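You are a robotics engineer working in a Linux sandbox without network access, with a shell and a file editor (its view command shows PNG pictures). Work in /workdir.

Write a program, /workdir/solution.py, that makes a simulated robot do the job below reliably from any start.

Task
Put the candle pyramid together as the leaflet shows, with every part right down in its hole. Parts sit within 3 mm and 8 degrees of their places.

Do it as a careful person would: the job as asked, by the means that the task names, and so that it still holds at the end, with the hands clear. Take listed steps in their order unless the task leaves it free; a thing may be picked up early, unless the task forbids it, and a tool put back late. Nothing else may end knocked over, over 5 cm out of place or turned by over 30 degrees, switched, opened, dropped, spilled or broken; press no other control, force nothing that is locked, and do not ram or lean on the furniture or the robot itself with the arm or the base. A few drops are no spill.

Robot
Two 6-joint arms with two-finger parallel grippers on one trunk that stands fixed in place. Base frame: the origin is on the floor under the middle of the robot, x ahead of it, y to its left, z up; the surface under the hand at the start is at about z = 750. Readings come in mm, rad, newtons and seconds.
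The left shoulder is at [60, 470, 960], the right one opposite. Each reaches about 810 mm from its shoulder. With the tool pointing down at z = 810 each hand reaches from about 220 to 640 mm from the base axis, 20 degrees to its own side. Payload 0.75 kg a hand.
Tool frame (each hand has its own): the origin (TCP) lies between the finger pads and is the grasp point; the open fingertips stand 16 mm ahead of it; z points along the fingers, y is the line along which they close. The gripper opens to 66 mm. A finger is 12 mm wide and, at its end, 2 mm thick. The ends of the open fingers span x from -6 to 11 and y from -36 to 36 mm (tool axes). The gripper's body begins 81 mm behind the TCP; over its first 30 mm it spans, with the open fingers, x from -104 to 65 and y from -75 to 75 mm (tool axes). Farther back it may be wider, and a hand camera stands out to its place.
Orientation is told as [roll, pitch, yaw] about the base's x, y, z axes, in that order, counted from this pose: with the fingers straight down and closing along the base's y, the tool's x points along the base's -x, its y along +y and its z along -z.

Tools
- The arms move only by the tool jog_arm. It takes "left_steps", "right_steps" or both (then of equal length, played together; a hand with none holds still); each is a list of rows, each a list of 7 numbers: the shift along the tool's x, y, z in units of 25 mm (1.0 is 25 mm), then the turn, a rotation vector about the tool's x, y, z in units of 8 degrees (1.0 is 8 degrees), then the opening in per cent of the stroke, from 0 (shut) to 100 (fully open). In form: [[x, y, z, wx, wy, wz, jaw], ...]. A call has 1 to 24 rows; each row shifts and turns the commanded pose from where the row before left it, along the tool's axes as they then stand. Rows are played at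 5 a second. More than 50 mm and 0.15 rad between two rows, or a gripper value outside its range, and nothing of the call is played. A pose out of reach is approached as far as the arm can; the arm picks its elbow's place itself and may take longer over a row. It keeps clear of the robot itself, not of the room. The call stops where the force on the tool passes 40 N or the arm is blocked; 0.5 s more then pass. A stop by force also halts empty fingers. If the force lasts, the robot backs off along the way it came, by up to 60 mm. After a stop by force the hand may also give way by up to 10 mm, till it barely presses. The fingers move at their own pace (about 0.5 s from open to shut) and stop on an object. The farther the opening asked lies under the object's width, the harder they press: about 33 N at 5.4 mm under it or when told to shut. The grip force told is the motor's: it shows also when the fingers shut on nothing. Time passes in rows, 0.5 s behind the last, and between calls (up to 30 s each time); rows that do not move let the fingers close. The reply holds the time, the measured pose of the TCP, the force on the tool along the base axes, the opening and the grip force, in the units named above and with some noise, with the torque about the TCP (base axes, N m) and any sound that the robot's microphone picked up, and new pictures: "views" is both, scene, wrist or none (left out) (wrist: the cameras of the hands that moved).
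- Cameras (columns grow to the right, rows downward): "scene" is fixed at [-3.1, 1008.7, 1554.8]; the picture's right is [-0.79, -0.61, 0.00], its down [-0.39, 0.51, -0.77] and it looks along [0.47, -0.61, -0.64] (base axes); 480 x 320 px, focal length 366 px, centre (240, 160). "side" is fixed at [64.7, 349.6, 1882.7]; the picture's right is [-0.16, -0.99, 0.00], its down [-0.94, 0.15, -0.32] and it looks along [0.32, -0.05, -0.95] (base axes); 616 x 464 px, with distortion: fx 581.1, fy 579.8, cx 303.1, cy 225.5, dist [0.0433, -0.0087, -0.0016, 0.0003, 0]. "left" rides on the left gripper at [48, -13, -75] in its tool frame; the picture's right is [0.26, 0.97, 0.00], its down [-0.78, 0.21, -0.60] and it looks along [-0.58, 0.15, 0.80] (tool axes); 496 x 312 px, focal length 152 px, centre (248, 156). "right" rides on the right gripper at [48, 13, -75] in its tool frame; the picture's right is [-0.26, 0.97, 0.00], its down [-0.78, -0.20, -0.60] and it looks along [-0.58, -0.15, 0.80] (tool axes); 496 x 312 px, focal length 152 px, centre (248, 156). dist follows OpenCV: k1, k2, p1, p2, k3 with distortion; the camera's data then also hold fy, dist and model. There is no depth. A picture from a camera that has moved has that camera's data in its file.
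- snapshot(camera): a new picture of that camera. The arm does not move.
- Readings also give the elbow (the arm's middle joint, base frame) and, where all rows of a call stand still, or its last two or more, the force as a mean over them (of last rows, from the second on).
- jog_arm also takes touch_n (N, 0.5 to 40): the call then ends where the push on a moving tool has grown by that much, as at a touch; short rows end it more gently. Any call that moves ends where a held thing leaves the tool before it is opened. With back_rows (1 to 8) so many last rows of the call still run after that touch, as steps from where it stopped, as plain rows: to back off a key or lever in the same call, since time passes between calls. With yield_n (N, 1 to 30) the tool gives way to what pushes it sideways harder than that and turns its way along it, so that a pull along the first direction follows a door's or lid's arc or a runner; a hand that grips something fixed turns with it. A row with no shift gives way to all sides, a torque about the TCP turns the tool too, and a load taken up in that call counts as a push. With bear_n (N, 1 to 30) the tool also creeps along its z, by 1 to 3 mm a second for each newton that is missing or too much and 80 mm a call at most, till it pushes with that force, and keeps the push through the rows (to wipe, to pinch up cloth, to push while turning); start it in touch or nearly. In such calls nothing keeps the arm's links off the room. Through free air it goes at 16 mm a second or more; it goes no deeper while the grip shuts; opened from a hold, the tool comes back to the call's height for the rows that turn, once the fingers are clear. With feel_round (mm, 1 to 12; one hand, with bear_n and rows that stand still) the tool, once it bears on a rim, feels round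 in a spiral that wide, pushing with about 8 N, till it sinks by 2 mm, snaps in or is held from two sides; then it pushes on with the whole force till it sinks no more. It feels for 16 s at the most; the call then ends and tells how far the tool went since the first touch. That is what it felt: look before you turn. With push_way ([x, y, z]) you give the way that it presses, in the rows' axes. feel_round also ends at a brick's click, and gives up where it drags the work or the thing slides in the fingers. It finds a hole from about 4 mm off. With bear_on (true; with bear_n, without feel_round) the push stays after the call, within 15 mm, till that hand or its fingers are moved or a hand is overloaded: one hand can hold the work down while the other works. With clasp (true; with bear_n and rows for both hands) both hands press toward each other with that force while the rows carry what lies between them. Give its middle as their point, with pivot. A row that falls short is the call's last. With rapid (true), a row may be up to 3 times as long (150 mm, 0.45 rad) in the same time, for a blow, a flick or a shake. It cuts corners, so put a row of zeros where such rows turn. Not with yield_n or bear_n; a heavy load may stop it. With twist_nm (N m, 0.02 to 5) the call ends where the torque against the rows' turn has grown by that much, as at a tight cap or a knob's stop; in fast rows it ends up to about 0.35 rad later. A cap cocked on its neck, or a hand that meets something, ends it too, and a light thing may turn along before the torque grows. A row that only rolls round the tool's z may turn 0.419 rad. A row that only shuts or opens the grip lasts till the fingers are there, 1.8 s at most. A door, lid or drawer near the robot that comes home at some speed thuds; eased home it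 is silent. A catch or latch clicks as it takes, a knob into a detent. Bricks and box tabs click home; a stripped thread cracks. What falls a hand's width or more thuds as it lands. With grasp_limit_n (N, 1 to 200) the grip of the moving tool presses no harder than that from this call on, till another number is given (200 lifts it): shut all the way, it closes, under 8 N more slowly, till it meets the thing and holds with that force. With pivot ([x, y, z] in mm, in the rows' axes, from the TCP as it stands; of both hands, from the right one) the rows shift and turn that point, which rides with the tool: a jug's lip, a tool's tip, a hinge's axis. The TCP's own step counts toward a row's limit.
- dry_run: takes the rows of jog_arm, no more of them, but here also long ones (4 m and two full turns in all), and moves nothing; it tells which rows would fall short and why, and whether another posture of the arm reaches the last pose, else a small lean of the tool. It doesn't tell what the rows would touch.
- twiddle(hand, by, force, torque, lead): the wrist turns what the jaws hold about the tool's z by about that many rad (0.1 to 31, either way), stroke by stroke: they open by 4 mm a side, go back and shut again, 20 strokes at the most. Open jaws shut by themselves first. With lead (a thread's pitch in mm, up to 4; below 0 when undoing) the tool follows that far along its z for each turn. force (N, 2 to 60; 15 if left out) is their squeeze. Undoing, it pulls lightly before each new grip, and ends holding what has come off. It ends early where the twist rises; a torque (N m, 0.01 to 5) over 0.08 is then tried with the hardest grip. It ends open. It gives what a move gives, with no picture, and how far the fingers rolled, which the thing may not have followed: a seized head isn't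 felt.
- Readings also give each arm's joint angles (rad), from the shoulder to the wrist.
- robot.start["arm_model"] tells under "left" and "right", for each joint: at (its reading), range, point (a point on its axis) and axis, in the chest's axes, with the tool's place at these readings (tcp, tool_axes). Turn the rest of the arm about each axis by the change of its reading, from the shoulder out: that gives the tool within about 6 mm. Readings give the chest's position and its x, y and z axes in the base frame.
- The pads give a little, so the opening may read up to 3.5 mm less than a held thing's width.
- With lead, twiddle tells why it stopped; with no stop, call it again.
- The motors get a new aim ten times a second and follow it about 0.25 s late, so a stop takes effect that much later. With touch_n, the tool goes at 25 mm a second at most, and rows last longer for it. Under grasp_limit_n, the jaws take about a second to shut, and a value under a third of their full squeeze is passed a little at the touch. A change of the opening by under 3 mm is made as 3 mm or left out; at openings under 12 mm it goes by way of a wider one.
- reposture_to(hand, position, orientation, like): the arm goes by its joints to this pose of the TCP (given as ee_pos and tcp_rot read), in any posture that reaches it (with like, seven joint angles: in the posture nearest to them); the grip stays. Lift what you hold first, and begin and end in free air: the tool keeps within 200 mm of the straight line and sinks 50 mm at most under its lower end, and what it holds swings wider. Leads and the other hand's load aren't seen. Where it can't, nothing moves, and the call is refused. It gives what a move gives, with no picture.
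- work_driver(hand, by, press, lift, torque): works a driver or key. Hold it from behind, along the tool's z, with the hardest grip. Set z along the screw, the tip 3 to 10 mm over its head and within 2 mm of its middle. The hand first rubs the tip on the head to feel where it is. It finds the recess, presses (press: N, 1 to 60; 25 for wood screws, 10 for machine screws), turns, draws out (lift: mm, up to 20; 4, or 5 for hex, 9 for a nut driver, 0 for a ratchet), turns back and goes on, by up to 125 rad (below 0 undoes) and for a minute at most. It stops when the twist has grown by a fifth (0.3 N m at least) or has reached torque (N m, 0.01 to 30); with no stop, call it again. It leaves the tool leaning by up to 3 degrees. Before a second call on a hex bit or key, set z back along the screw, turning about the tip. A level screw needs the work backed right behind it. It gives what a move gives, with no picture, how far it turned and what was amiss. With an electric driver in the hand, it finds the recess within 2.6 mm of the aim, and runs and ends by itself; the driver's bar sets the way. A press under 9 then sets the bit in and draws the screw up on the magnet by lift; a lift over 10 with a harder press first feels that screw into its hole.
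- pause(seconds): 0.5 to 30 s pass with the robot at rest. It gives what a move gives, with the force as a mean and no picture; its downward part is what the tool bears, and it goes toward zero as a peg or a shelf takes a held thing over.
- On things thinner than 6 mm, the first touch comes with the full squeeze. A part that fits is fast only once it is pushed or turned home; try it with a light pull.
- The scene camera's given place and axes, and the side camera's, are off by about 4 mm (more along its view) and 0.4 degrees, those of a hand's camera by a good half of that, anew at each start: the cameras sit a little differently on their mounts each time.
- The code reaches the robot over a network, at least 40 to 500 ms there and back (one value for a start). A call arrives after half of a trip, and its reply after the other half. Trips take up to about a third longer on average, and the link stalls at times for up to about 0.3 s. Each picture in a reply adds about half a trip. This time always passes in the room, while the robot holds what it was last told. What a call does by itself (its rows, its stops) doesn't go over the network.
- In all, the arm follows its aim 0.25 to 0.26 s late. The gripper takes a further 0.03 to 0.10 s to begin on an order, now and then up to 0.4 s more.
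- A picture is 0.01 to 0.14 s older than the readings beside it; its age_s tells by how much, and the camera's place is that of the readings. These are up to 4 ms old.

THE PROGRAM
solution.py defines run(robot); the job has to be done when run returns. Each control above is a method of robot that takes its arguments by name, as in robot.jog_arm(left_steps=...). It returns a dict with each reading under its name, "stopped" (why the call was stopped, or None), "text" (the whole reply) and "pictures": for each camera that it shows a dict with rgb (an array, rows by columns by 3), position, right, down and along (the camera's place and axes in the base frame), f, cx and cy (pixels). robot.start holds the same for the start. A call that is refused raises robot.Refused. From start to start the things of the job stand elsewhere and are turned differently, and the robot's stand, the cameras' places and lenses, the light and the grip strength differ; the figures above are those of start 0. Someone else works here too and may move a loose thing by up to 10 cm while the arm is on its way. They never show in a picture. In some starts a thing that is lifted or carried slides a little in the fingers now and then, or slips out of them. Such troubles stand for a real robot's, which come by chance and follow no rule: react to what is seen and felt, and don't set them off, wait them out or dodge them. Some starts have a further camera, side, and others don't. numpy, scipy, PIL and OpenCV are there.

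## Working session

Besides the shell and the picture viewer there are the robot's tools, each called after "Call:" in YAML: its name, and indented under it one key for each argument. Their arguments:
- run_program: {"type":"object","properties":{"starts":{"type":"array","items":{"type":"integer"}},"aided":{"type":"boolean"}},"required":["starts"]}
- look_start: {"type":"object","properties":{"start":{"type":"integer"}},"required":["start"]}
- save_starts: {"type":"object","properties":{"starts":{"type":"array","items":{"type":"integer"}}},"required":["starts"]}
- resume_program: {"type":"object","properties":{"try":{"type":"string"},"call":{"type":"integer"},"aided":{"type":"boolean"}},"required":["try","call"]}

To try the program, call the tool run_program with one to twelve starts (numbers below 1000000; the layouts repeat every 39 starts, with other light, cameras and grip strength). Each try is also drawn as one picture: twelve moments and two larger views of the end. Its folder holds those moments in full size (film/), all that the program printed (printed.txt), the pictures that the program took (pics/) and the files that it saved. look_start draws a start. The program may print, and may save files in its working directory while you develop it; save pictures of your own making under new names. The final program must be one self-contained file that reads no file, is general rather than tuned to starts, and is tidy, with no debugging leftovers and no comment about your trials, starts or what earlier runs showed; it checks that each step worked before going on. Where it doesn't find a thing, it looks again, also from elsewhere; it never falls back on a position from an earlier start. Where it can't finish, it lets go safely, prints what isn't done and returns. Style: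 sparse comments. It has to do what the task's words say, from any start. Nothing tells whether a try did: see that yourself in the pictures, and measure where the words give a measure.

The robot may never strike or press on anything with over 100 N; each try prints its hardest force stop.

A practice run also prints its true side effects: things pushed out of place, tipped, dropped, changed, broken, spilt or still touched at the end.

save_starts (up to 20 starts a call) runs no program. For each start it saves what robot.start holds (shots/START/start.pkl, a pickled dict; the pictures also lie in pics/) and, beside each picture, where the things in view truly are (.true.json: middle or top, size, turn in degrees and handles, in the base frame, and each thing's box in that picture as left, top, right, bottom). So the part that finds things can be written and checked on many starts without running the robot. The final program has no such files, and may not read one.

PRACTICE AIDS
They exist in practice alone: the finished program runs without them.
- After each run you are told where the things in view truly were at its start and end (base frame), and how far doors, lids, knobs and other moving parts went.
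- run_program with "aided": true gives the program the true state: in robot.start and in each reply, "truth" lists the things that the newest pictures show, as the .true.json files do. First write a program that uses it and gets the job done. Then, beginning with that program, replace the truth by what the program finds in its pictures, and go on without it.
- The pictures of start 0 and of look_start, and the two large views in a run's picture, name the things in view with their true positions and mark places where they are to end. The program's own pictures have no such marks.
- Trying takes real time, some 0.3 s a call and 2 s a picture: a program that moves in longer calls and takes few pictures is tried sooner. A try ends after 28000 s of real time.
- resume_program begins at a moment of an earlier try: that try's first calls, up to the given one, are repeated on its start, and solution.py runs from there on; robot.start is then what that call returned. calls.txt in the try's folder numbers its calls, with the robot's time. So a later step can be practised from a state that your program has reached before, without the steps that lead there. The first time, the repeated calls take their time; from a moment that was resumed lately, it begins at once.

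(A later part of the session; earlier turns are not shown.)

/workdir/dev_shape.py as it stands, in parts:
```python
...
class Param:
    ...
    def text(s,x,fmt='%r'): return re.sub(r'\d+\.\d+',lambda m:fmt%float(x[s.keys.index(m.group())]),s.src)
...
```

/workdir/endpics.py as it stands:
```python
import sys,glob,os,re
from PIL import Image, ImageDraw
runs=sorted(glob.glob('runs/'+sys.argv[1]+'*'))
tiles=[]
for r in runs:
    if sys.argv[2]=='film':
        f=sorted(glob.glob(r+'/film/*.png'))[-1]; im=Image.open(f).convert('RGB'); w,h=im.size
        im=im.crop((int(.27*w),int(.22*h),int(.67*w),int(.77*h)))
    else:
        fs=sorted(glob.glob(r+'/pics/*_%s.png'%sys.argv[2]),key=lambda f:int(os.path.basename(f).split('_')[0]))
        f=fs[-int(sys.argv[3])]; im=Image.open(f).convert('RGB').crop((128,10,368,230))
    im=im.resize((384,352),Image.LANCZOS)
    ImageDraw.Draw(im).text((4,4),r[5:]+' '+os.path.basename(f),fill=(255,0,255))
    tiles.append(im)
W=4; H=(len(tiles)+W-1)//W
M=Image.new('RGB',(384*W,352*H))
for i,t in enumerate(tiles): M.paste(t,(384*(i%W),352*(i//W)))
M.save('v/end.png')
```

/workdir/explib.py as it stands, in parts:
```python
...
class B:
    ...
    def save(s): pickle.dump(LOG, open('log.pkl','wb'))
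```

Call:
run_program:
  starts: [300,301,302,303,304,305,306,307,308,309,310,311]
  aided: false

```text
start 300: the program ran to its end; ended at 2266 s after 1498 calls; force stops 0; side effects: none; picture: runs/044_start300/film.png
truly, at the start (base frame, mm): snow disc middle [307.0, 172.0, 783.0], turned -151.0 degrees; wooden fir middle [436.0, 30.0, 794.0], turned -177.0 degrees; wooden snowman middle [343.0, 355.0, 793.0], turned 81.0 degrees; turned post middle [360.0, 410.0, 838.0], turned -90.0 degrees; pyramid candle middle [360.0, -5.0, 797.0], turned -90.0 degrees; turned post middle [440.0, 410.0, 838.0], turned -90.0 degrees; pyramid candle middle [440.0, -5.0, 797.0], turned -90.0 degrees; turned post middle [520.0, 410.0, 838.0], turned -90.0 degrees; pyramid candle middle [520.0, -5.0, 797.0], turned -90.0 degrees; turned post middle [600.0, 410.0, 838.0], turned -90.0 degrees; pyramid candle middle [600.0, -5.0, 797.0], turned -90.0 degrees; cross frame middle [629.0, 523.0, 767.0], turned 112.0 degrees; hub shaft middle [564.0, 84.0, 795.0], turned -38.0 degrees; wooden vane middle [302.0, 498.0, 767.0], turned -61.0 degrees; wooden vane middle [430.0, 544.0, 777.0], turned 90.0 degrees; wooden vane middle [340.0, -125.0, 777.0], turned -90.0 degrees
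truly, at the end (base frame, mm): snow disc middle [524.0, 241.0, 793.0], turned 170.0 degrees; wooden fir middle [557.0, 235.0, 821.0], turned -161.0 degrees; wooden snowman middle [491.0, 247.0, 820.0], turned -40.0 degrees; turned post middle [476.0, 289.0, 838.0], turned -98.0 degrees; pyramid candle middle [607.0, 241.0, 819.0], turned -76.0 degrees; turned post middle [572.0, 193.0, 838.0], turned -107.0 degrees; pyramid candle middle [524.0, 158.0, 819.0], turned 20.0 degrees; turned post middle [572.0, 289.0, 838.0], turned -98.0 degrees; pyramid candle middle [524.0, 324.0, 819.0], turned -110.0 degrees; turned post middle [476.0, 193.0, 838.0], turned -108.0 degrees; pyramid candle middle [441.0, 241.0, 819.0], turned -11.0 degrees; cross frame middle [524.0, 241.0, 897.0], turned 90.0 degrees; hub shaft middle [524.0, 241.0, 887.0], turned -64.0 degrees; wooden vane middle [452.0, 246.0, 946.0], turned 176.0 degrees; wooden vane middle [595.0, 236.0, 946.0], turned -4.0 degrees; wooden vane middle [555.0, 176.0, 946.0], turned -64.0 degrees
trouble: the grip on the vane is wrong
trouble: the grip on the vane is wrong
trouble: the grip on the vane is wrong
trouble: the grip on the vane is wrong
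trouble: the grip on the vane is wrong
the pyramid is complete

start 301: the program ran to its end; ended at 1500 s after 1034 calls; force stops 0; side effects: none; picture: runs/044_start301/film.png
truly, at the start (base frame, mm): snow disc middle [295.0, 151.0, 783.0], turned 175.0 degrees; wooden fir middle [387.0, 315.0, 794.0], turned -168.0 degrees; wooden snowman middle [310.0, 500.0, 793.0], turned -63.0 degrees; turned post middle [360.0, 460.0, 838.0], turned -90.0 degrees; pyramid candle middle [360.0, 45.0, 797.0], turned -90.0 degrees; turned post middle [440.0, 460.0, 838.0], turned -90.0 degrees; pyramid candle middle [440.0, 45.0, 797.0], turned -90.0 degrees; turned post middle [520.0, 460.0, 838.0], turned -90.0 degrees; pyramid candle middle [520.0, 45.0, 797.0], turned -90.0 degrees; turned post middle [600.0, 460.0, 838.0], turned -90.0 degrees; pyramid candle middle [600.0, 45.0, 797.0], turned -90.0 degrees; cross frame middle [613.0, 600.0, 767.0], turned 21.0 degrees; hub shaft middle [589.0, 114.0, 848.0], turned -90.0 degrees; wooden vane middle [340.0, 594.0, 777.0], turned 90.0 degrees; wooden vane middle [430.0, 595.0, 777.0], turned 90.0 degrees; wooden vane middle [340.0, -75.0, 777.0], turned -90.0 degrees
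truly, at the end (base frame, mm): snow disc middle [512.0, 281.0, 793.0], turned -40.0 degrees; wooden fir middle [538.0, 259.0, 821.0], turned -164.0 degrees; wooden snowman middle [486.0, 302.0, 820.0], turned 11.0 degrees; turned post middle [464.0, 328.0, 838.0], turned -109.0 degrees; pyramid candle middle [514.0, 198.0, 819.0], turned 31.0 degrees; turned post middle [465.0, 233.0, 838.0], turned -120.0 degrees; pyramid candle middle [596.0, 282.0, 819.0], turned -100.0 degrees; turned post middle [560.0, 330.0, 838.0], turned -99.0 degrees; pyramid candle middle [512.0, 364.0, 819.0], turned -150.0 degrees; turned post middle [561.0, 233.0, 838.0], turned -110.0 degrees; pyramid candle middle [430.0, 280.0, 819.0], turned -39.0 degrees; cross frame middle [512.0, 281.0, 897.0], turned 0.0 degrees; hub shaft middle [512.0, 281.0, 887.0], turned -76.0 degrees; wooden vane middle [563.0, 330.0, 946.0], turned 44.0 degrees; wooden vane middle [443.0, 300.0, 946.0], turned 164.0 degrees; wooden vane middle [580.0, 261.0, 946.0], turned -16.0 degrees
the pyramid is complete

start 302: the program ran to its end; ended at 1764 s after 1171 calls; force stops 0; side effects: none; picture: runs/044_start302/film.png
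truly, at the start (base frame, mm): snow disc middle [296.0, 101.0, 783.0], turned -64.0 degrees; wooden fir middle [387.0, 250.0, 774.0], turned -93.0 degrees; wooden snowman middle [300.0, -10.0, 793.0], turned 76.0 degrees; turned post middle [360.0, 410.0, 838.0], turned -90.0 degrees; pyramid candle middle [360.0, -5.0, 797.0], turned -90.0 degrees; turned post middle [440.0, 410.0, 838.0], turned -90.0 degrees; pyramid candle middle [440.0, -5.0, 797.0], turned -90.0 degrees; turned post middle [520.0, 410.0, 838.0], turned -90.0 degrees; pyramid candle middle [520.0, -5.0, 797.0], turned -90.0 degrees; turned post middle [600.0, 410.0, 838.0], turned -90.0 degrees; pyramid candle middle [600.0, -5.0, 797.0], turned -90.0 degrees; cross frame middle [574.0, 532.0, 767.0], turned 10.0 degrees; hub shaft middle [484.0, 64.0, 789.0], turned -92.0 degrees; wooden vane middle [340.0, 544.0, 777.0], turned 90.0 degrees; wooden vane middle [430.0, 545.0, 777.0], turned 90.0 degrees; wooden vane middle [340.0, -125.0, 777.0], turned -90.0 degrees
truly, at the end (base frame, mm): snow disc middle [501.0, 258.0, 793.0], turned 81.0 degrees; wooden fir middle [496.0, 225.0, 821.0], turned 10.0 degrees; wooden snowman middle [507.0, 292.0, 820.0], turned 172.0 degrees; turned post middle [456.0, 309.0, 838.0], turned -116.0 degrees; pyramid candle middle [496.0, 175.0, 819.0], turned 57.0 degrees; turned post middle [450.0, 213.0, 838.0], turned -126.0 degrees; pyramid candle middle [584.0, 253.0, 819.0], turned 145.0 degrees; turned post middle [552.0, 303.0, 838.0], turned -105.0 degrees; pyramid candle middle [506.0, 341.0, 819.0], turned -155.0 degrees; turned post middle [546.0, 207.0, 838.0], turned -115.0 degrees; pyramid candle middle [418.0, 263.0, 819.0], turned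 -52.0 degrees; cross frame middle [501.0, 258.0, 897.0], turned -3.0 degrees; hub shaft middle [500.0, 259.0, 887.0], turned 62.0 degrees; wooden vane middle [466.0, 196.0, 946.0], turned -118.0 degrees; wooden vane middle [534.0, 322.0, 946.0], turned 62.0 degrees; wooden vane middle [463.0, 320.0, 946.0], turned 122.0 degrees
trouble: the vane is not where it was
the pyramid is complete

start 303: the program ran to its end; ended at 1866 s after 1296 calls; force stops 0; side effects: none; picture: runs/044_start303/film.png
truly, at the start (base frame, mm): snow disc middle [313.0, 214.0, 786.0], turned -126.0 degrees; wooden fir middle [315.0, 341.0, 794.0], turned -176.0 degrees; wooden snowman middle [399.0, 24.0, 793.0], turned -78.0 degrees; turned post middle [360.0, 410.0, 838.0], turned -90.0 degrees; pyramid candle middle [360.0, -5.0, 797.0], turned -90.0 degrees; turned post middle [440.0, 410.0, 838.0], turned -90.0 degrees; pyramid candle middle [440.0, -5.0, 797.0], turned -90.0 degrees; turned post middle [520.0, 410.0, 838.0], turned -90.0 degrees; pyramid candle middle [520.0, -5.0, 797.0], turned -89.0 degrees; turned post middle [600.0, 410.0, 838.0], turned -90.0 degrees; pyramid candle middle [600.0, -5.0, 797.0], turned -90.0 degrees; cross frame middle [549.0, 548.0, 767.0], turned 10.0 degrees; hub shaft middle [538.0, 77.0, 795.0], turned -3.0 degrees; wooden vane middle [340.0, 544.0, 777.0], turned 90.0 degrees; wooden vane middle [430.0, 544.0, 777.0], turned 90.0 degrees; wooden vane middle [340.0, -125.0, 777.0], turned -90.0 degrees
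truly, at the end (base frame, mm): snow disc middle [499.0, 249.0, 793.0], turned -103.0 degrees; wooden fir middle [492.0, 216.0, 821.0], turned 32.0 degrees; wooden snowman middle [507.0, 282.0, 820.0], turned -50.0 degrees; turned post middle [549.0, 295.0, 838.0], turned -97.0 degrees; pyramid candle middle [582.0, 246.0, 819.0], turned -81.0 degrees; turned post middle [546.0, 199.0, 838.0], turned -111.0 degrees; pyramid candle middle [497.0, 166.0, 819.0], turned 18.0 degrees; turned post middle [450.0, 202.0, 838.0], turned -117.0 degrees; pyramid candle middle [416.0, 251.0, 819.0], turned -10.0 degrees; turned post middle [453.0, 298.0, 838.0], turned -97.0 degrees; pyramid candle middle [502.0, 332.0, 819.0], turned -172.0 degrees; cross frame middle [499.0, 249.0, 897.0], turned -2.0 degrees; hub shaft middle [499.0, 249.0, 887.0], turned -5.0 degrees; wooden vane middle [428.0, 256.0, 946.0], turned 175.0 degrees; wooden vane middle [570.0, 242.0, 946.0], turned -5.0 degrees; wooden vane middle [529.0, 184.0, 946.0], turned -65.0 degrees
the pyramid is complete

start 304: the program ran to its end; ended at 1896 s after 1229 calls; force stops 0; side effects: none; picture: runs/044_start304/film.png
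truly, at the start (base frame, mm): snow disc middle [315.0, 129.0, 784.0], turned -103.0 degrees; wooden fir middle [390.0, 259.0, 774.0], turned -86.0 degrees; wooden snowman middle [477.0, 103.0, 793.0], turned -57.0 degrees; turned post middle [360.0, 410.0, 838.0], turned -90.0 degrees; pyramid candle middle [360.0, -5.0, 797.0], turned -90.0 degrees; turned post middle [440.0, 410.0, 838.0], turned -90.0 degrees; pyramid candle middle [441.0, -5.0, 797.0], turned -90.0 degrees; turned post middle [520.0, 410.0, 838.0], turned -90.0 degrees; pyramid candle middle [522.0, -8.0, 798.0], turned -89.0 degrees; turned post middle [600.0, 410.0, 838.0], turned -90.0 degrees; pyramid candle middle [600.0, -5.0, 797.0], turned -90.0 degrees; cross frame middle [587.0, 605.0, 767.0], turned 61.0 degrees; hub shaft middle [486.0, -40.0, 828.0], turned -36.0 degrees; wooden vane middle [340.0, 544.0, 777.0], turned 90.0 degrees; wooden vane middle [430.0, 545.0, 777.0], turned 90.0 degrees; wooden vane middle [340.0, -125.0, 777.0], turned -90.0 degrees
truly, at the end (base frame, mm): snow disc middle [505.0, 249.0, 793.0], turned -53.0 degrees; wooden fir middle [526.0, 222.0, 821.0], turned -128.0 degrees; wooden snowman middle [485.0, 276.0, 820.0], turned -41.0 degrees; turned post middle [555.0, 203.0, 838.0], turned -104.0 degrees; pyramid candle middle [588.0, 252.0, 819.0], turned -77.0 degrees; turned post middle [551.0, 299.0, 838.0], turned -99.0 degrees; pyramid candle middle [508.0, 166.0, 819.0], turned 21.0 degrees; turned post middle [458.0, 200.0, 838.0], turned -106.0 degrees; pyramid candle middle [502.0, 332.0, 819.0], turned -124.0 degrees; turned post middle [456.0, 296.0, 838.0], turned -98.0 degrees; pyramid candle middle [422.0, 247.0, 819.0], turned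 23.0 degrees; cross frame middle [505.0, 249.0, 897.0], turned 2.0 degrees; hub shaft middle [506.0, 249.0, 887.0], turned 58.0 degrees; wooden vane middle [434.0, 252.0, 946.0], turned 178.0 degrees; wooden vane middle [467.0, 188.0, 946.0], turned -122.0 degrees; wooden vane middle [577.0, 246.0, 946.0], turned -2.0 degrees
trouble: out of the reach of the left arm
the pyramid is complete

start 305: the program ran to its end; ended at 2060 s after 1257 calls; force stops 0; side effects: none; picture: runs/044_start305/film.png
truly, at the start (base frame, mm): snow disc middle [355.0, 205.0, 787.0], turned -90.0 degrees; wooden fir middle [392.0, 377.0, 794.0], turned 58.0 degrees; wooden snowman middle [321.0, 437.0, 793.0], turned 163.0 degrees; turned post middle [360.0, 510.0, 838.0], turned -90.0 degrees; pyramid candle middle [360.0, 95.0, 797.0], turned -90.0 degrees; turned post middle [440.0, 510.0, 838.0], turned -90.0 degrees; pyramid candle middle [440.0, 95.0, 797.0], turned -90.0 degrees; turned post middle [520.0, 510.0, 838.0], turned -90.0 degrees; pyramid candle middle [520.0, 95.0, 797.0], turned -90.0 degrees; turned post middle [600.0, 510.0, 838.0], turned -90.0 degrees; pyramid candle middle [600.0, 95.0, 797.0], turned -90.0 degrees; cross frame middle [560.0, 637.0, 767.0], turned -61.0 degrees; hub shaft middle [476.0, 177.0, 784.0], turned -115.0 degrees; wooden vane middle [340.0, 644.0, 777.0], turned 90.0 degrees; wooden vane middle [430.0, 645.0, 777.0], turned 90.0 degrees; wooden vane middle [340.0, -25.0, 777.0], turned -90.0 degrees
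truly, at the end (base frame, mm): snow disc middle [506.0, 348.0, 793.0], turned -74.0 degrees; wooden fir middle [515.0, 316.0, 821.0], turned -175.0 degrees; wooden snowman middle [496.0, 381.0, 820.0], turned 29.0 degrees; turned post middle [555.0, 302.0, 838.0], turned -125.0 degrees; pyramid candle middle [588.0, 351.0, 819.0], turned -88.0 degrees; turned post middle [552.0, 398.0, 838.0], turned -107.0 degrees; pyramid candle middle [508.0, 266.0, 819.0], turned 31.0 degrees; turned post middle [456.0, 396.0, 838.0], turned -107.0 degrees; pyramid candle middle [503.0, 431.0, 819.0], turned -149.0 degrees; turned post middle [459.0, 300.0, 838.0], turned -123.0 degrees; pyramid candle middle [423.0, 347.0, 819.0], turned -49.0 degrees; cross frame middle [505.0, 349.0, 897.0], turned -89.0 degrees; hub shaft middle [505.0, 349.0, 887.0], turned 74.0 degrees; wooden vane middle [436.0, 331.0, 946.0], turned -166.0 degrees; wooden vane middle [525.0, 418.0, 946.0], turned 74.0 degrees; wooden vane middle [555.0, 298.0, 946.0], turned -46.0 degrees
the pyramid is complete

start 306: the program ran to its end; ended at 1778 s after 1129 calls; force stops 0; side effects: none; picture: runs/044_start306/film.png
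truly, at the start (base frame, mm): snow disc middle [355.0, 205.0, 787.0], turned -90.0 degrees; wooden fir middle [348.0, 402.0, 794.0], turned -119.0 degrees; wooden snowman middle [357.0, 314.0, 793.0], turned 167.0 degrees; turned post middle [360.0, 510.0, 838.0], turned -90.0 degrees; pyramid candle middle [360.0, 95.0, 797.0], turned -90.0 degrees; turned post middle [440.0, 510.0, 838.0], turned -90.0 degrees; pyramid candle middle [440.0, 95.0, 797.0], turned -90.0 degrees; turned post middle [520.0, 510.0, 838.0], turned -90.0 degrees; pyramid candle middle [520.0, 95.0, 797.0], turned -90.0 degrees; turned post middle [600.0, 510.0, 838.0], turned -90.0 degrees; pyramid candle middle [600.0, 95.0, 797.0], turned -90.0 degrees; cross frame middle [536.0, 618.0, 767.0], turned 166.0 degrees; hub shaft middle [553.0, 164.0, 795.0], turned -178.0 degrees; wooden vane middle [340.0, 644.0, 777.0], turned 90.0 degrees; wooden vane middle [430.0, 644.0, 777.0], turned 90.0 degrees; wooden vane middle [340.0, -25.0, 777.0], turned -90.0 degrees
truly, at the end (base frame, mm): snow disc middle [510.0, 346.0, 793.0], turned -69.0 degrees; wooden fir middle [522.0, 315.0, 821.0], turned 103.0 degrees; wooden snowman middle [497.0, 378.0, 820.0], turned -176.0 degrees; turned post middle [559.0, 300.0, 838.0], turned -119.0 degrees; pyramid candle middle [593.0, 349.0, 819.0], turned -169.0 degrees; turned post middle [461.0, 393.0, 838.0], turned -113.0 degrees; pyramid candle middle [512.0, 264.0, 819.0], turned 52.0 degrees; turned post middle [463.0, 297.0, 838.0], turned -109.0 degrees; pyramid candle middle [508.0, 430.0, 819.0], turned -149.0 degrees; turned post middle [557.0, 396.0, 838.0], turned -96.0 degrees; pyramid candle middle [427.0, 344.0, 819.0],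 turned -48.0 degrees; cross frame middle [510.0, 347.0, 897.0], turned -179.0 degrees; hub shaft middle [510.0, 347.0, 887.0], turned 30.0 degrees; wooden vane middle [447.0, 311.0, 946.0], turned -150.0 degrees; wooden vane middle [448.0, 383.0, 946.0], turned 150.0 degrees; wooden vane middle [571.0, 311.0, 946.0], turned -30.0 degrees
the pyramid is complete

start 307: the program ran to its end; ended at 2755 s after 1538 calls; force stops 0; side effects: none; picture: runs/044_start307/film.png
truly, at the start (base frame, mm): snow disc middle [362.0, -3.0, 783.0], turned 163.0 degrees; wooden fir middle [354.0, 335.0, 794.0], turned 108.0 degrees; wooden snowman middle [514.0, -37.0, 793.0], turned 111.0 degrees; turned post middle [410.0, 310.0, 838.0], turned -90.0 degrees; pyramid candle middle [410.0, -105.0, 797.0], turned -90.0 degrees; turned post middle [490.0, 310.0, 838.0], turned -90.0 degrees; pyramid candle middle [490.0, -105.0, 797.0], turned -90.0 degrees; turned post middle [570.0, 310.0, 838.0], turned -90.0 degrees; pyramid candle middle [570.0, -105.0, 797.0], turned -90.0 degrees; turned post middle [650.0, 310.0, 838.0], turned -90.0 degrees; pyramid candle middle [650.0, -105.0, 797.0], turned -90.0 degrees; cross frame middle [586.0, 428.0, 767.0], turned -12.0 degrees; hub shaft middle [401.0, 134.0, 795.0], turned 108.0 degrees; wooden vane middle [350.0, 442.0, 768.0], turned -71.0 degrees; wooden vane middle [480.0, 444.0, 777.0], turned 90.0 degrees; wooden vane middle [390.0, -225.0, 777.0], turned -90.0 degrees
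truly, at the end (base frame, mm): snow disc middle [554.0, 148.0, 793.0], turned -96.0 degrees; wooden fir middle [550.0, 114.0, 821.0], turned 144.0 degrees; wooden snowman middle [557.0, 182.0, 820.0], turned 135.0 degrees; turned post middle [504.0, 194.0, 838.0], turned -86.0 degrees; pyramid candle middle [637.0, 152.0, 819.0], turned -76.0 degrees; turned post middle [600.0, 199.0, 838.0], turned -100.0 degrees; pyramid candle middle [558.0, 65.0, 819.0], turned 24.0 degrees; turned post middle [604.0, 103.0, 838.0], turned -104.0 degrees; pyramid candle middle [550.0, 231.0, 819.0], turned -157.0 degrees; turned post middle [508.0, 98.0, 838.0], turned -114.0 degrees; pyramid candle middle [471.0, 144.0, 819.0], turned -8.0 degrees; cross frame middle [554.0, 148.0, 897.0], turned -87.0 degrees; hub shaft middle [554.0, 148.0, 887.0], turned 16.0 degrees; wooden vane middle [502.0, 198.0, 946.0], turned 136.0 degrees; wooden vane middle [622.0, 168.0, 946.0], turned 16.0 degrees; wooden vane middle [537.0, 79.0, 946.0], turned -104.0 degrees
the pyramid is complete

start 308: the program ran to its end; ended at 1762 s after 1249 calls; force stops 0; side effects: none; picture: runs/044_start308/film.png
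truly, at the start (base frame, mm): snow disc middle [355.0, 105.0, 787.0], turned -90.0 degrees; wooden fir middle [333.0, 330.0, 794.0], turned 24.0 degrees; wooden snowman middle [504.0, 57.0, 793.0], turned 175.0 degrees; turned post middle [360.0, 410.0, 838.0], turned -90.0 degrees; pyramid candle middle [360.0, -5.0, 797.0], turned -90.0 degrees; turned post middle [440.0, 410.0, 838.0], turned -90.0 degrees; pyramid candle middle [440.0, -5.0, 797.0], turned -90.0 degrees; turned post middle [520.0, 410.0, 838.0], turned -90.0 degrees; pyramid candle middle [520.0, -5.0, 797.0], turned -90.0 degrees; turned post middle [600.0, 410.0, 838.0], turned -90.0 degrees; pyramid candle middle [600.0, -5.0, 797.0], turned -90.0 degrees; cross frame middle [611.0, 515.0, 767.0], turned -16.0 degrees; hub shaft middle [589.0, 64.0, 848.0], turned -90.0 degrees; wooden vane middle [340.0, 544.0, 777.0], turned 90.0 degrees; wooden vane middle [430.0, 545.0, 777.0], turned 90.0 degrees; wooden vane middle [340.0, -125.0, 777.0], turned -90.0 degrees
truly, at the end (base frame, mm): snow disc middle [501.0, 252.0, 793.0], turned -69.0 degrees; wooden fir middle [513.0, 220.0, 821.0], turned -112.0 degrees; wooden snowman middle [489.0, 284.0, 820.0], turned -161.0 degrees; turned post middle [550.0, 299.0, 838.0], turned -105.0 degrees; pyramid candle middle [584.0, 250.0, 819.0], turned -80.0 degrees; turned post middle [548.0, 202.0, 838.0], turned -112.0 degrees; pyramid candle middle [500.0, 169.0, 819.0], turned 19.0 degrees; turned post middle [452.0, 205.0, 838.0], turned -114.0 degrees; pyramid candle middle [503.0, 335.0, 819.0], turned -131.0 degrees; turned post middle [454.0, 301.0, 838.0], turned -102.0 degrees; pyramid candle middle [418.0, 254.0, 819.0], turned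 -102.0 degrees; cross frame middle [501.0, 252.0, 897.0], turned -1.0 degrees; hub shaft middle [502.0, 252.0, 887.0], turned -74.0 degrees; wooden vane middle [433.0, 270.0, 946.0], turned 166.0 degrees; wooden vane middle [571.0, 234.0, 946.0], turned -14.0 degrees; wooden vane middle [521.0, 183.0, 946.0], turned -74.0 degrees
trouble: the vane hangs badly in the hand
the pyramid is complete

start 309: the program ran to its end; ended at 1904 s after 1295 calls; force stops 0; side effects: none; picture: runs/044_start309/film.png
truly, at the start (base frame, mm): snow disc middle [346.0, 67.0, 785.0], turned -4.0 degrees; wooden fir middle [514.0, 100.0, 794.0], turned 83.0 degrees; wooden snowman middle [352.0, 195.0, 793.0], turned -60.0 degrees; turned post middle [360.0, 410.0, 838.0], turned -90.0 degrees; pyramid candle middle [360.0, -5.0, 797.0], turned -90.0 degrees; turned post middle [440.0, 410.0, 838.0], turned -90.0 degrees; pyramid candle middle [440.0, -5.0, 797.0], turned -90.0 degrees; turned post middle [520.0, 410.0, 838.0], turned -90.0 degrees; pyramid candle middle [520.0, -5.0, 797.0], turned -90.0 degrees; turned post middle [600.0, 410.0, 838.0], turned -90.0 degrees; pyramid candle middle [600.0, -5.0, 797.0], turned -90.0 degrees; cross frame middle [629.0, 538.0, 767.0], turned 121.0 degrees; hub shaft middle [589.0, 64.0, 848.0], turned -90.0 degrees; wooden vane middle [340.0, 544.0, 777.0], turned 90.0 degrees; wooden vane middle [430.0, 545.0, 777.0], turned 90.0 degrees; wooden vane middle [340.0, -125.0, 777.0], turned -90.0 degrees
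truly, at the end (base frame, mm): snow disc middle [492.0, 247.0, 793.0], turned 37.0 degrees; wooden fir middle [519.0, 267.0, 821.0], turned 126.0 degrees; wooden snowman middle [465.0, 226.0, 820.0], turned -43.0 degrees; turned post middle [538.0, 197.0, 838.0], turned -111.0 degrees; pyramid candle middle [574.0, 244.0, 819.0], turned -82.0 degrees; turned post middle [542.0, 293.0, 838.0], turned -101.0 degrees; pyramid candle middle [488.0, 164.0, 819.0], turned 17.0 degrees; turned post middle [442.0, 201.0, 838.0], turned -111.0 degrees; pyramid candle middle [495.0, 330.0, 819.0], turned -131.0 degrees; turned post middle [446.0, 296.0, 838.0], turned -100.0 degrees; pyramid candle middle [409.0, 250.0, 819.0], turned -103.0 degrees; cross frame middle [492.0, 247.0, 897.0], turned 88.0 degrees; hub shaft middle [492.0, 247.0, 887.0], turned -85.0 degrees; wooden vane middle [499.0, 176.0, 946.0], turned -85.0 degrees; wooden vane middle [428.0, 278.0, 946.0], turned 155.0 degrees; wooden vane middle [551.0, 289.0, 946.0], turned 35.0 degrees
the pyramid is complete

start 310: the program ran to its end; ended at 1886 s after 1358 calls; force stops 0; side effects: none; picture: runs/044_start310/film.png
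truly, at the start (base frame, mm): snow disc middle [355.0, 105.0, 787.0], turned -90.0 degrees; wooden fir middle [378.0, 254.0, 794.0], turned -52.0 degrees; wooden snowman middle [456.0, 51.0, 793.0], turned 110.0 degrees; turned post middle [360.0, 410.0, 838.0], turned -90.0 degrees; pyramid candle middle [360.0, -5.0, 797.0], turned -90.0 degrees; turned post middle [440.0, 410.0, 838.0], turned -90.0 degrees; pyramid candle middle [440.0, -5.0, 797.0], turned -90.0 degrees; turned post middle [520.0, 410.0, 838.0], turned -90.0 degrees; pyramid candle middle [520.0, -5.0, 797.0], turned -90.0 degrees; turned post middle [600.0, 410.0, 838.0], turned -90.0 degrees; pyramid candle middle [600.0, -5.0, 797.0], turned -90.0 degrees; cross frame middle [556.0, 536.0, 767.0], turned 76.0 degrees; hub shaft middle [589.0, 64.0, 848.0], turned -90.0 degrees; wooden vane middle [340.0, 544.0, 777.0], turned 90.0 degrees; wooden vane middle [430.0, 545.0, 777.0], turned 90.0 degrees; wooden vane middle [340.0, -125.0, 777.0], turned -90.0 degrees
truly, at the end (base frame, mm): snow disc middle [502.0, 232.0, 793.0], turned -67.0 degrees; wooden fir middle [516.0, 201.0, 821.0], turned -45.0 degrees; wooden snowman middle [489.0, 264.0, 820.0], turned 134.0 degrees; turned post middle [550.0, 281.0, 838.0], turned -105.0 degrees; turned post middle [551.0, 185.0, 838.0], turned -104.0 degrees; pyramid candle middle [504.0, 149.0, 819.0], turned 20.0 degrees; turned post middle [455.0, 184.0, 838.0], turned -102.0 degrees; pyramid candle middle [502.0, 315.0, 819.0], turned -129.0 degrees; turned post middle [454.0, 280.0, 838.0], turned -109.0 degrees; pyramid candle middle [420.0, 231.0, 819.0], turned -98.0 degrees; cross frame middle [502.0, 232.0, 897.0], turned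 91.0 degrees; hub shaft middle [502.0, 233.0, 887.0], turned -79.0 degrees; wooden vane middle [435.0, 256.0, 946.0], turned 161.0 degrees; wooden vane middle [570.0, 209.0, 946.0], turned -19.0 degrees; wooden vane middle [516.0, 162.0, 946.0], turned -79.0 degrees; wooden vane middle [556.0, 279.0, 946.0], turned 41.0 degrees
the pyramid is complete

start 311: the program ran to its end; ended at 1978 s after 1371 calls; force stops 0; side effects: none; picture: runs/044_start311/film.png
truly, at the start (base frame, mm): snow disc middle [355.0, 105.0, 787.0], turned -90.0 degrees; wooden fir middle [305.0, 420.0, 794.0], turned -28.0 degrees; wooden snowman middle [442.0, 94.0, 793.0], turned -45.0 degrees; turned post middle [360.0, 410.0, 838.0], turned -90.0 degrees; pyramid candle middle [360.0, -5.0, 797.0], turned -90.0 degrees; turned post middle [440.0, 410.0, 838.0], turned -90.0 degrees; pyramid candle middle [440.0, -5.0, 797.0], turned -90.0 degrees; turned post middle [520.0, 410.0, 838.0], turned -90.0 degrees; pyramid candle middle [520.0, -5.0, 797.0], turned -90.0 degrees; turned post middle [600.0, 410.0, 838.0], turned -90.0 degrees; pyramid candle middle [600.0, -5.0, 797.0], turned -90.0 degrees; cross frame middle [590.0, 538.0, 767.0], turned -132.0 degrees; hub shaft middle [589.0, 64.0, 848.0], turned -90.0 degrees; wooden vane middle [340.0, 544.0, 777.0], turned 90.0 degrees; wooden vane middle [430.0, 545.0, 777.0], turned 90.0 degrees; wooden vane middle [301.0, -86.0, 767.0], turned -59.0 degrees
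truly, at the end (base frame, mm): snow disc middle [525.0, 239.0, 793.0], turned -65.0 degrees; wooden fir middle [539.0, 209.0, 821.0], turned -96.0 degrees; wooden snowman middle [510.0, 270.0, 820.0], turned -29.0 degrees; turned post middle [573.0, 287.0, 838.0], turned -101.0 degrees; pyramid candle middle [608.0, 239.0, 819.0], turned -89.0 degrees; turned post middle [573.0, 191.0, 838.0], turned -110.0 degrees; pyramid candle middle [525.0, 156.0, 819.0], turned 20.0 degrees; turned post middle [477.0, 191.0, 838.0], turned -110.0 degrees; pyramid candle middle [525.0, 322.0, 819.0], turned -130.0 degrees; turned post middle [477.0, 287.0, 838.0], turned -104.0 degrees; pyramid candle middle [442.0, 238.0, 819.0], turned -101.0 degrees; cross frame middle [525.0, 239.0, 897.0], turned 180.0 degrees; hub shaft middle [524.0, 239.0, 887.0], turned -80.0 degrees; wooden vane middle [469.0, 194.0, 946.0], turned -140.0 degrees; wooden vane middle [457.0, 265.0, 946.0], turned 160.0 degrees; wooden vane middle [591.0, 215.0, 946.0], turned -20.0 degrees
trouble: the hands have no place to meet
the pyramid is complete
```

```bash
cd /workdir && python endpics.py 044 film && python -c "
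from PIL import Image
import glob
print(Image.open(sorted(glob.glob('runs/044_start310/film/*'))[-1]).size)"
```

```text
(640, 400)
```

View /workdir/v/end.png

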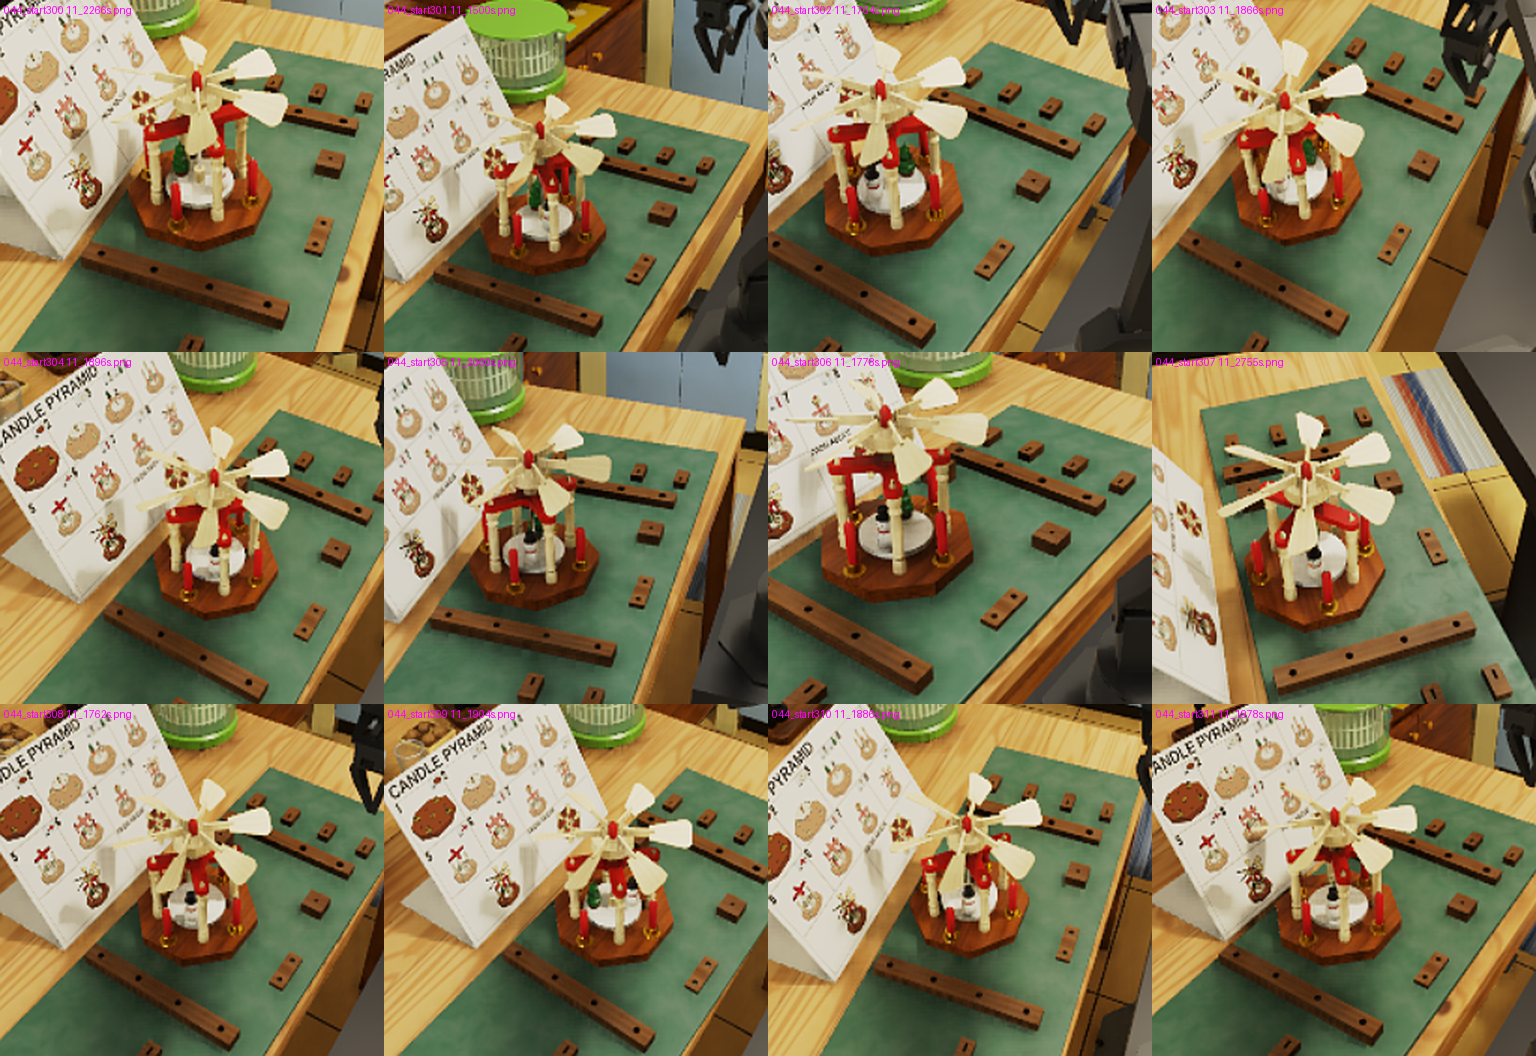

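View /workdir/runs/044_start310/film.png

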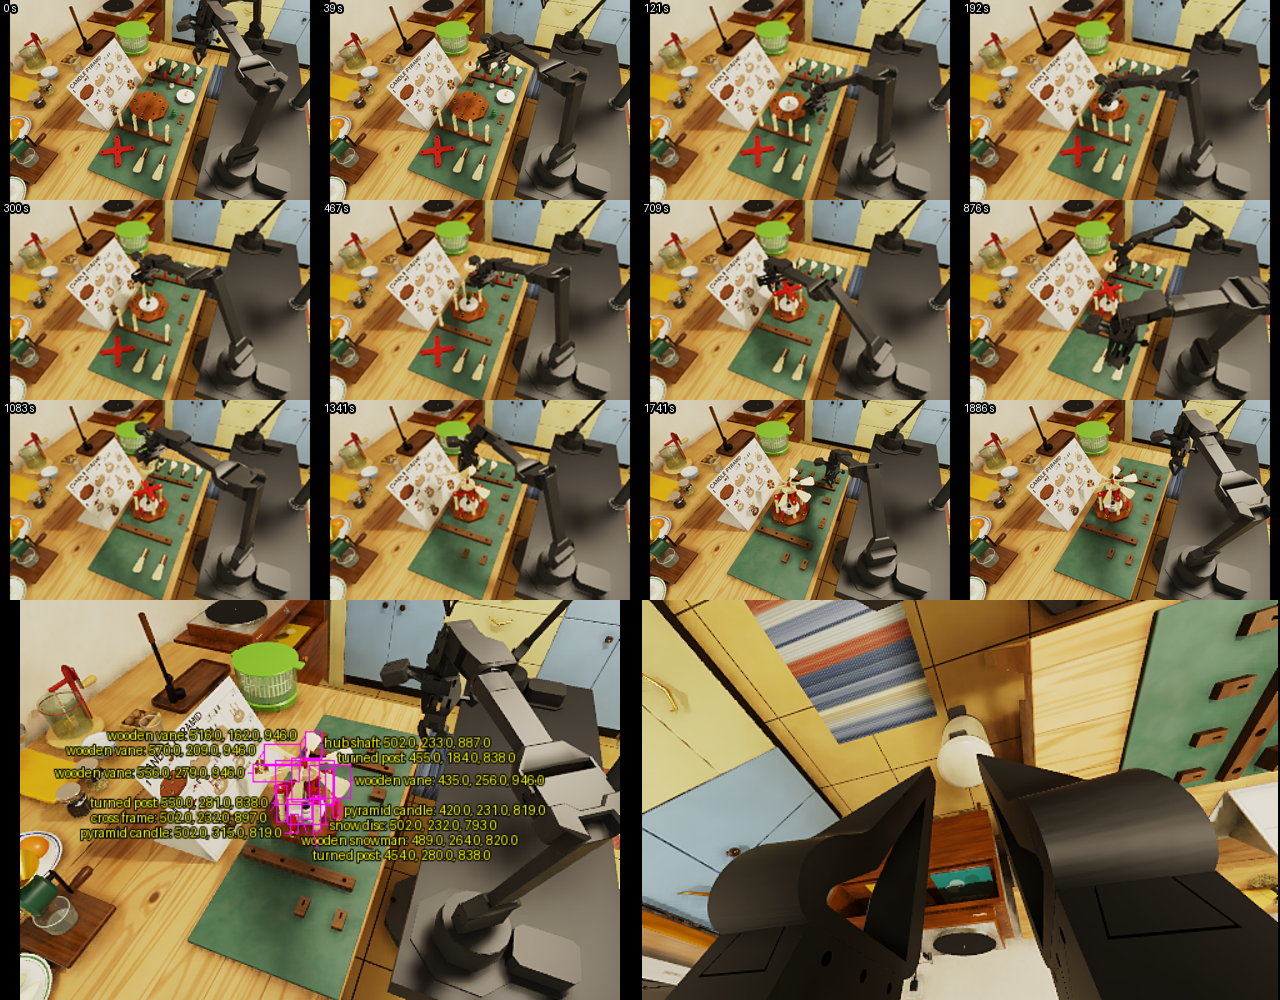

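```bash
cd /workdir && python - <<'E'
import glob,os
from PIL import Image, ImageDraw
fs=sorted(glob.glob('runs/044_start310/pics/*_left.png')+glob.glob('runs/044_start310/pics/*_right.png'),key=lambda f:int(os.path.basename(f).split('_')[0]))[-3:]
M=Image.new('RGB',(1560,560))
for i,f in enumerate(fs):
    im=Image.open(f).convert('RGB').crop((163,20,333,203)).resize((520,560),Image.LANCZOS); ImageDraw.Draw(im).text((4,4),os.path.basename(f),fill=(255,0,255)); M.paste(im,(520*i,0))
M.save('v/c310.png')
# fans
cs={300:(196,85),301:(157,130),302:(112,95),303:(134,100),304:(213,128),305:(145,110),306:(118,65),307:(155,122),308:(192,125),309:(230,128),310:(199,122),311:(183,117)}
M=Image.new('RGB',(1560,990))
for i,(s,(x,y)) in enumerate(cs.items()):
    im=Image.open(sorted(glob.glob('runs/044_start%d/film/*'%s))[-1]).convert('RGB'); w,h=im.size
    X=.27*w+x/384*.4*w; Y=.22*h+y/352*.55*h
    t=im.crop((int(X-72),int(Y-50),int(X+72),int(Y+72))).resize((390,330),Image.LANCZOS); ImageDraw.Draw(t).text((4,4),str(s),fill=(255,0,255))
    M.paste(t,(390*(i%4),330*(i//4)))
M.save('v/fans.png')
E
```

```text
(no output)
```

View /workdir/v/c310.png

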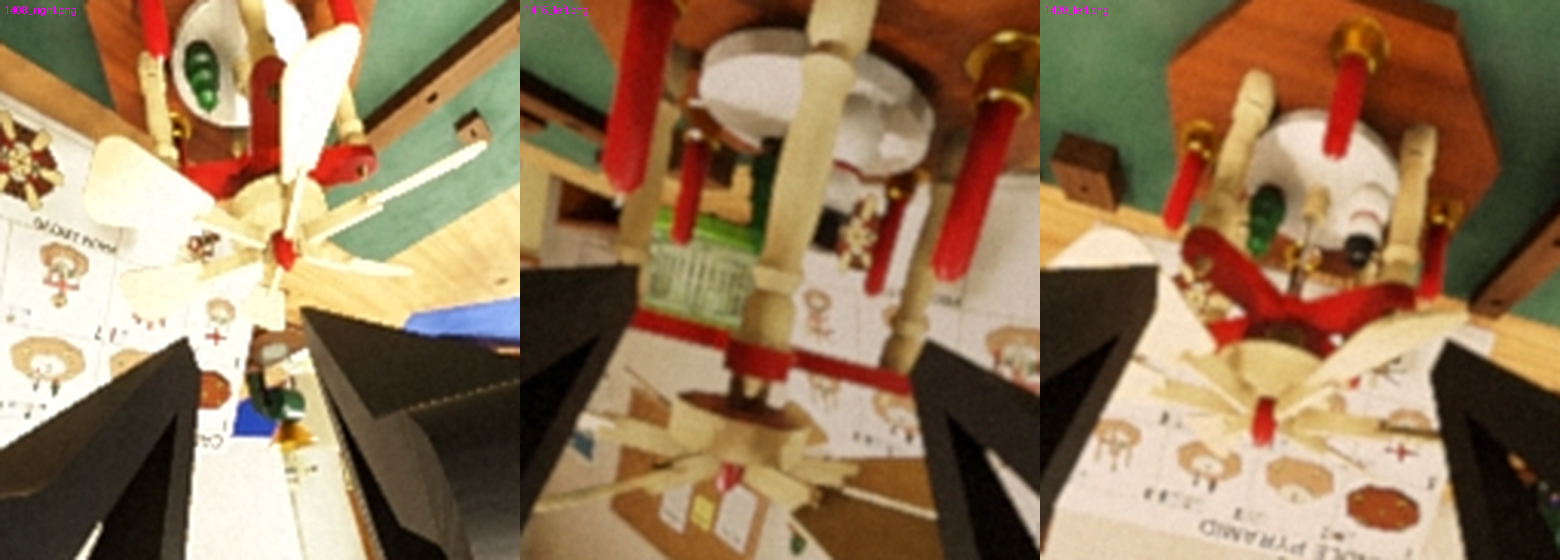

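View /workdir/v/fans.png

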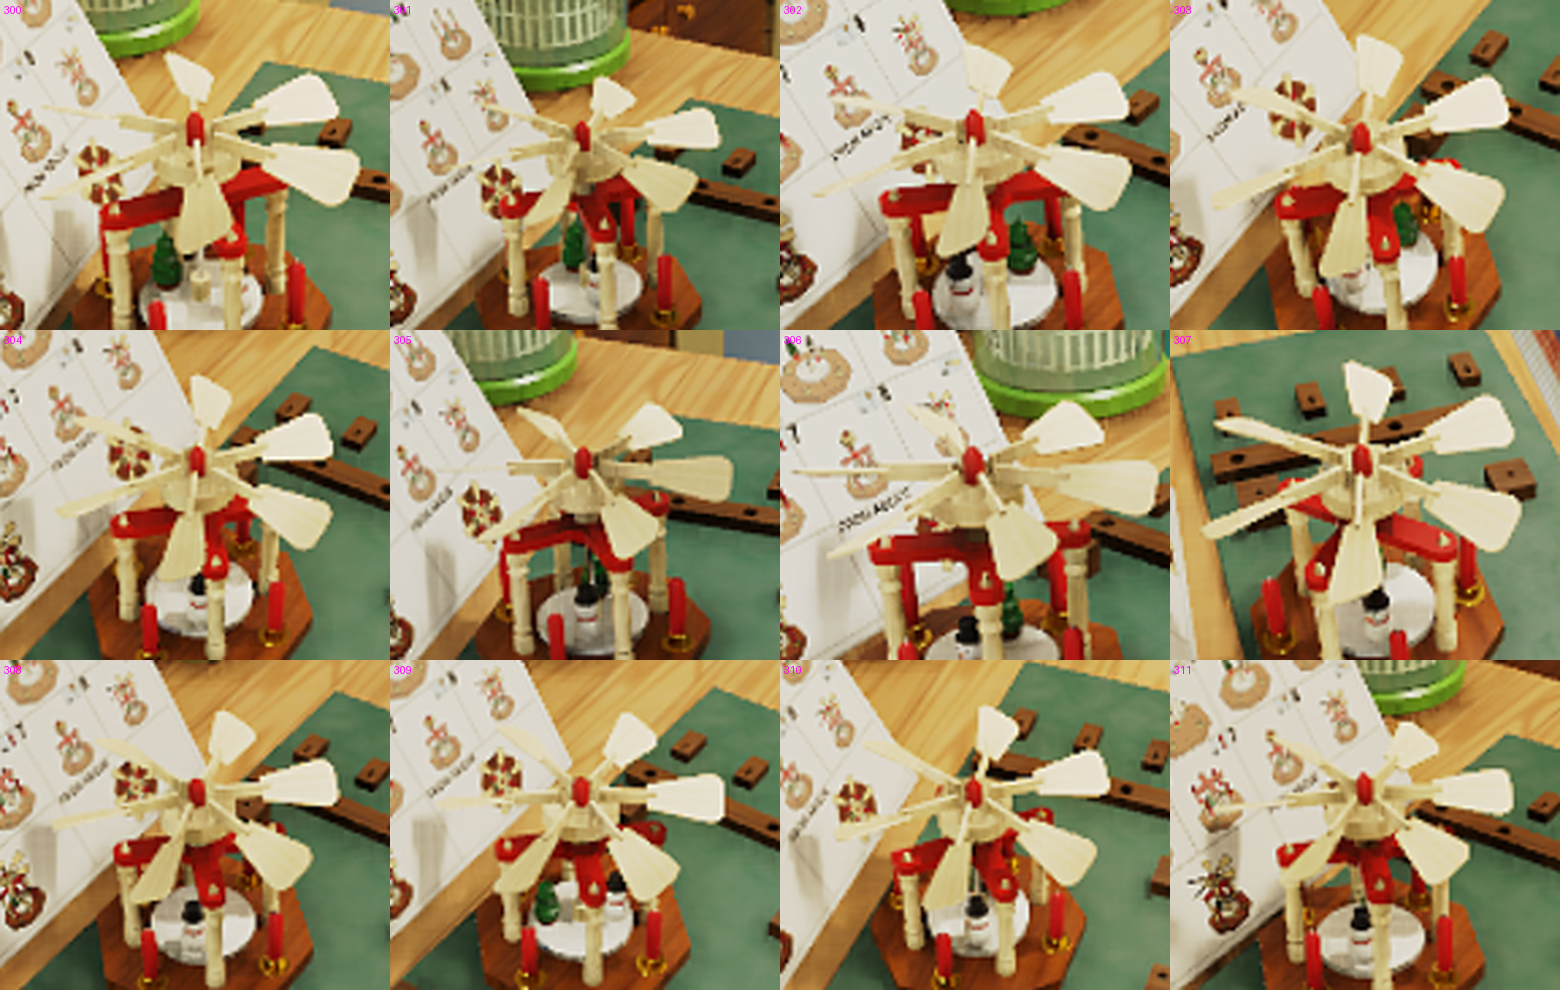

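```bash
cd /workdir && sed -n '/^def track(/,/^def hand_over/p' src/i_hands.py | sed -n '/^def seize/,$p'; head -5 runs/044_start300/calls.txt; ls runs/044_start300 runs/044_start300/film; grep -v "snapshot\|jog_arm$\|reposture_to$" runs/044_*/calls.txt | head
```

```text
def seize(cell, part, stance):
    """Shuts the fingers on a part. False if it turns out to lie otherwise than the plan assumed."""
    arm, grasp = stance.arm, stance.grasp

    def goal(back):
        return shifted(matched(part.kind, part.world(), stance.T) @ grasp.T, stance.way * back)

    def review(view):
        for other in cell.parts:
            near = norm(apply(other.world(), other.kind.key) - goal(0)[:3, 3]) < 110
            if other is part or near and not other.seat and not part.tries:
                track_loose(cell, view, other)

    if not part.arm:
        park(cell, cell.other(arm))
    arm.opening = stance.opening / 0.66
    reach(cell, arm, lambda: goal(BACK_OFF), review)
    for back, tolerance in ((13, 1.5), (0, 0.7), (0, 0.7), (0, None)):
        view = cell.look(arm)
        track_loose(cell, view, part)
        if turned_round(view, part):
            withdraw(cell, arm)
            return False
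        moved, left = gap(goal(0), stance.T @ grasp.T), gap(goal(0), arm.hand())
        changed = norm(moved[:3]) > 4 or norm(moved[3:]) > 7 * DEG
        if back and (changed or arm.solve(shifted(goal(0), Z * stance.rise)) is None):
            return False
        if tolerance is None or norm(left[:3]) < 1.0:
            break
        slide(cell, arm, goal(back), 6.0, tolerance)
    cell.grip(arm, 0)
    if not (-4.5 < arm.width - grasp.width < 2.5 or grasp.askew and arm.width < 16) or arm.width < 1.2:
        cell.grip(arm, stance.opening)
        back_off(cell, arm, stance.way)
        raise Trouble('the grip on the %s is wrong' % part.kind.name)
    return True


def note_held(part, stance):
    T = inv(stance.arm.hand()) @ part.world()
    pinched = apply(matched(part.kind, T, inv(stance.grasp.T)) @ stance.grasp.T, PAD)
    T = shifted(T, -Y * pinched[1])
    part.hang(stance.arm, T, about(spread((0.8, 0.3, 0.6), 2), PAD - T[:3, 3]))


def find_roll(cell, view, part, grasp):
    """A vane that is caught askew rolls flat between the pads, or part of the way."""
    start, found = part.node.T, []
    for share in (1, 0.75, 0.5, 0.25, 0):
        part.node.T = start @ spin(share * grasp.askew, X, apply(grasp.T, PAD))
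        part.cov = about(spread(1.5, 4), PAD - part.node.T[:3, 3])
        found.append((track(cell, [view], part, spread(0.1, 0.1), spread(1, 4)) or 0, share, part.node.T, part.cov))
    part.node.T, part.cov = max(found)[2:]


def take(cell, part, stance):
    """Grasps a part and lifts it clear."""
    if not seize(cell, part, stance):
        return False
    part.right_way_round += 12 * (in_holder(part) is not None)
    note_held(part, stance)
    slide(cell, stance.arm, shifted(stance.arm.hand(), Z * stance.rise), 5.0, point=part.node.T[:3, 3])
    view = cell.look(stance.arm)
    if stance.grasp.askew:
        find_roll(cell, view, part, stance.grasp)
    track_held(cell, view, part)
    return True


def hand_over(cell, part):
1 1.9 s jog_arm
2 3.8 s jog_arm
3 5.7 s jog_arm
4 6.2 s snapshot
5 6.5 s snapshot
runs/044_start300:
calls.txt
film
film.png
pics
printed.txt
solution.py

runs/044_start300/film:
00_0s.png
01_42s.png
02_150s.png
03_230s.png
04_442s.png
05_673s.png
06_927s.png
07_1146s.png
08_1567s.png
09_1727s.png
10_2076s.png
11_2266s.png
```

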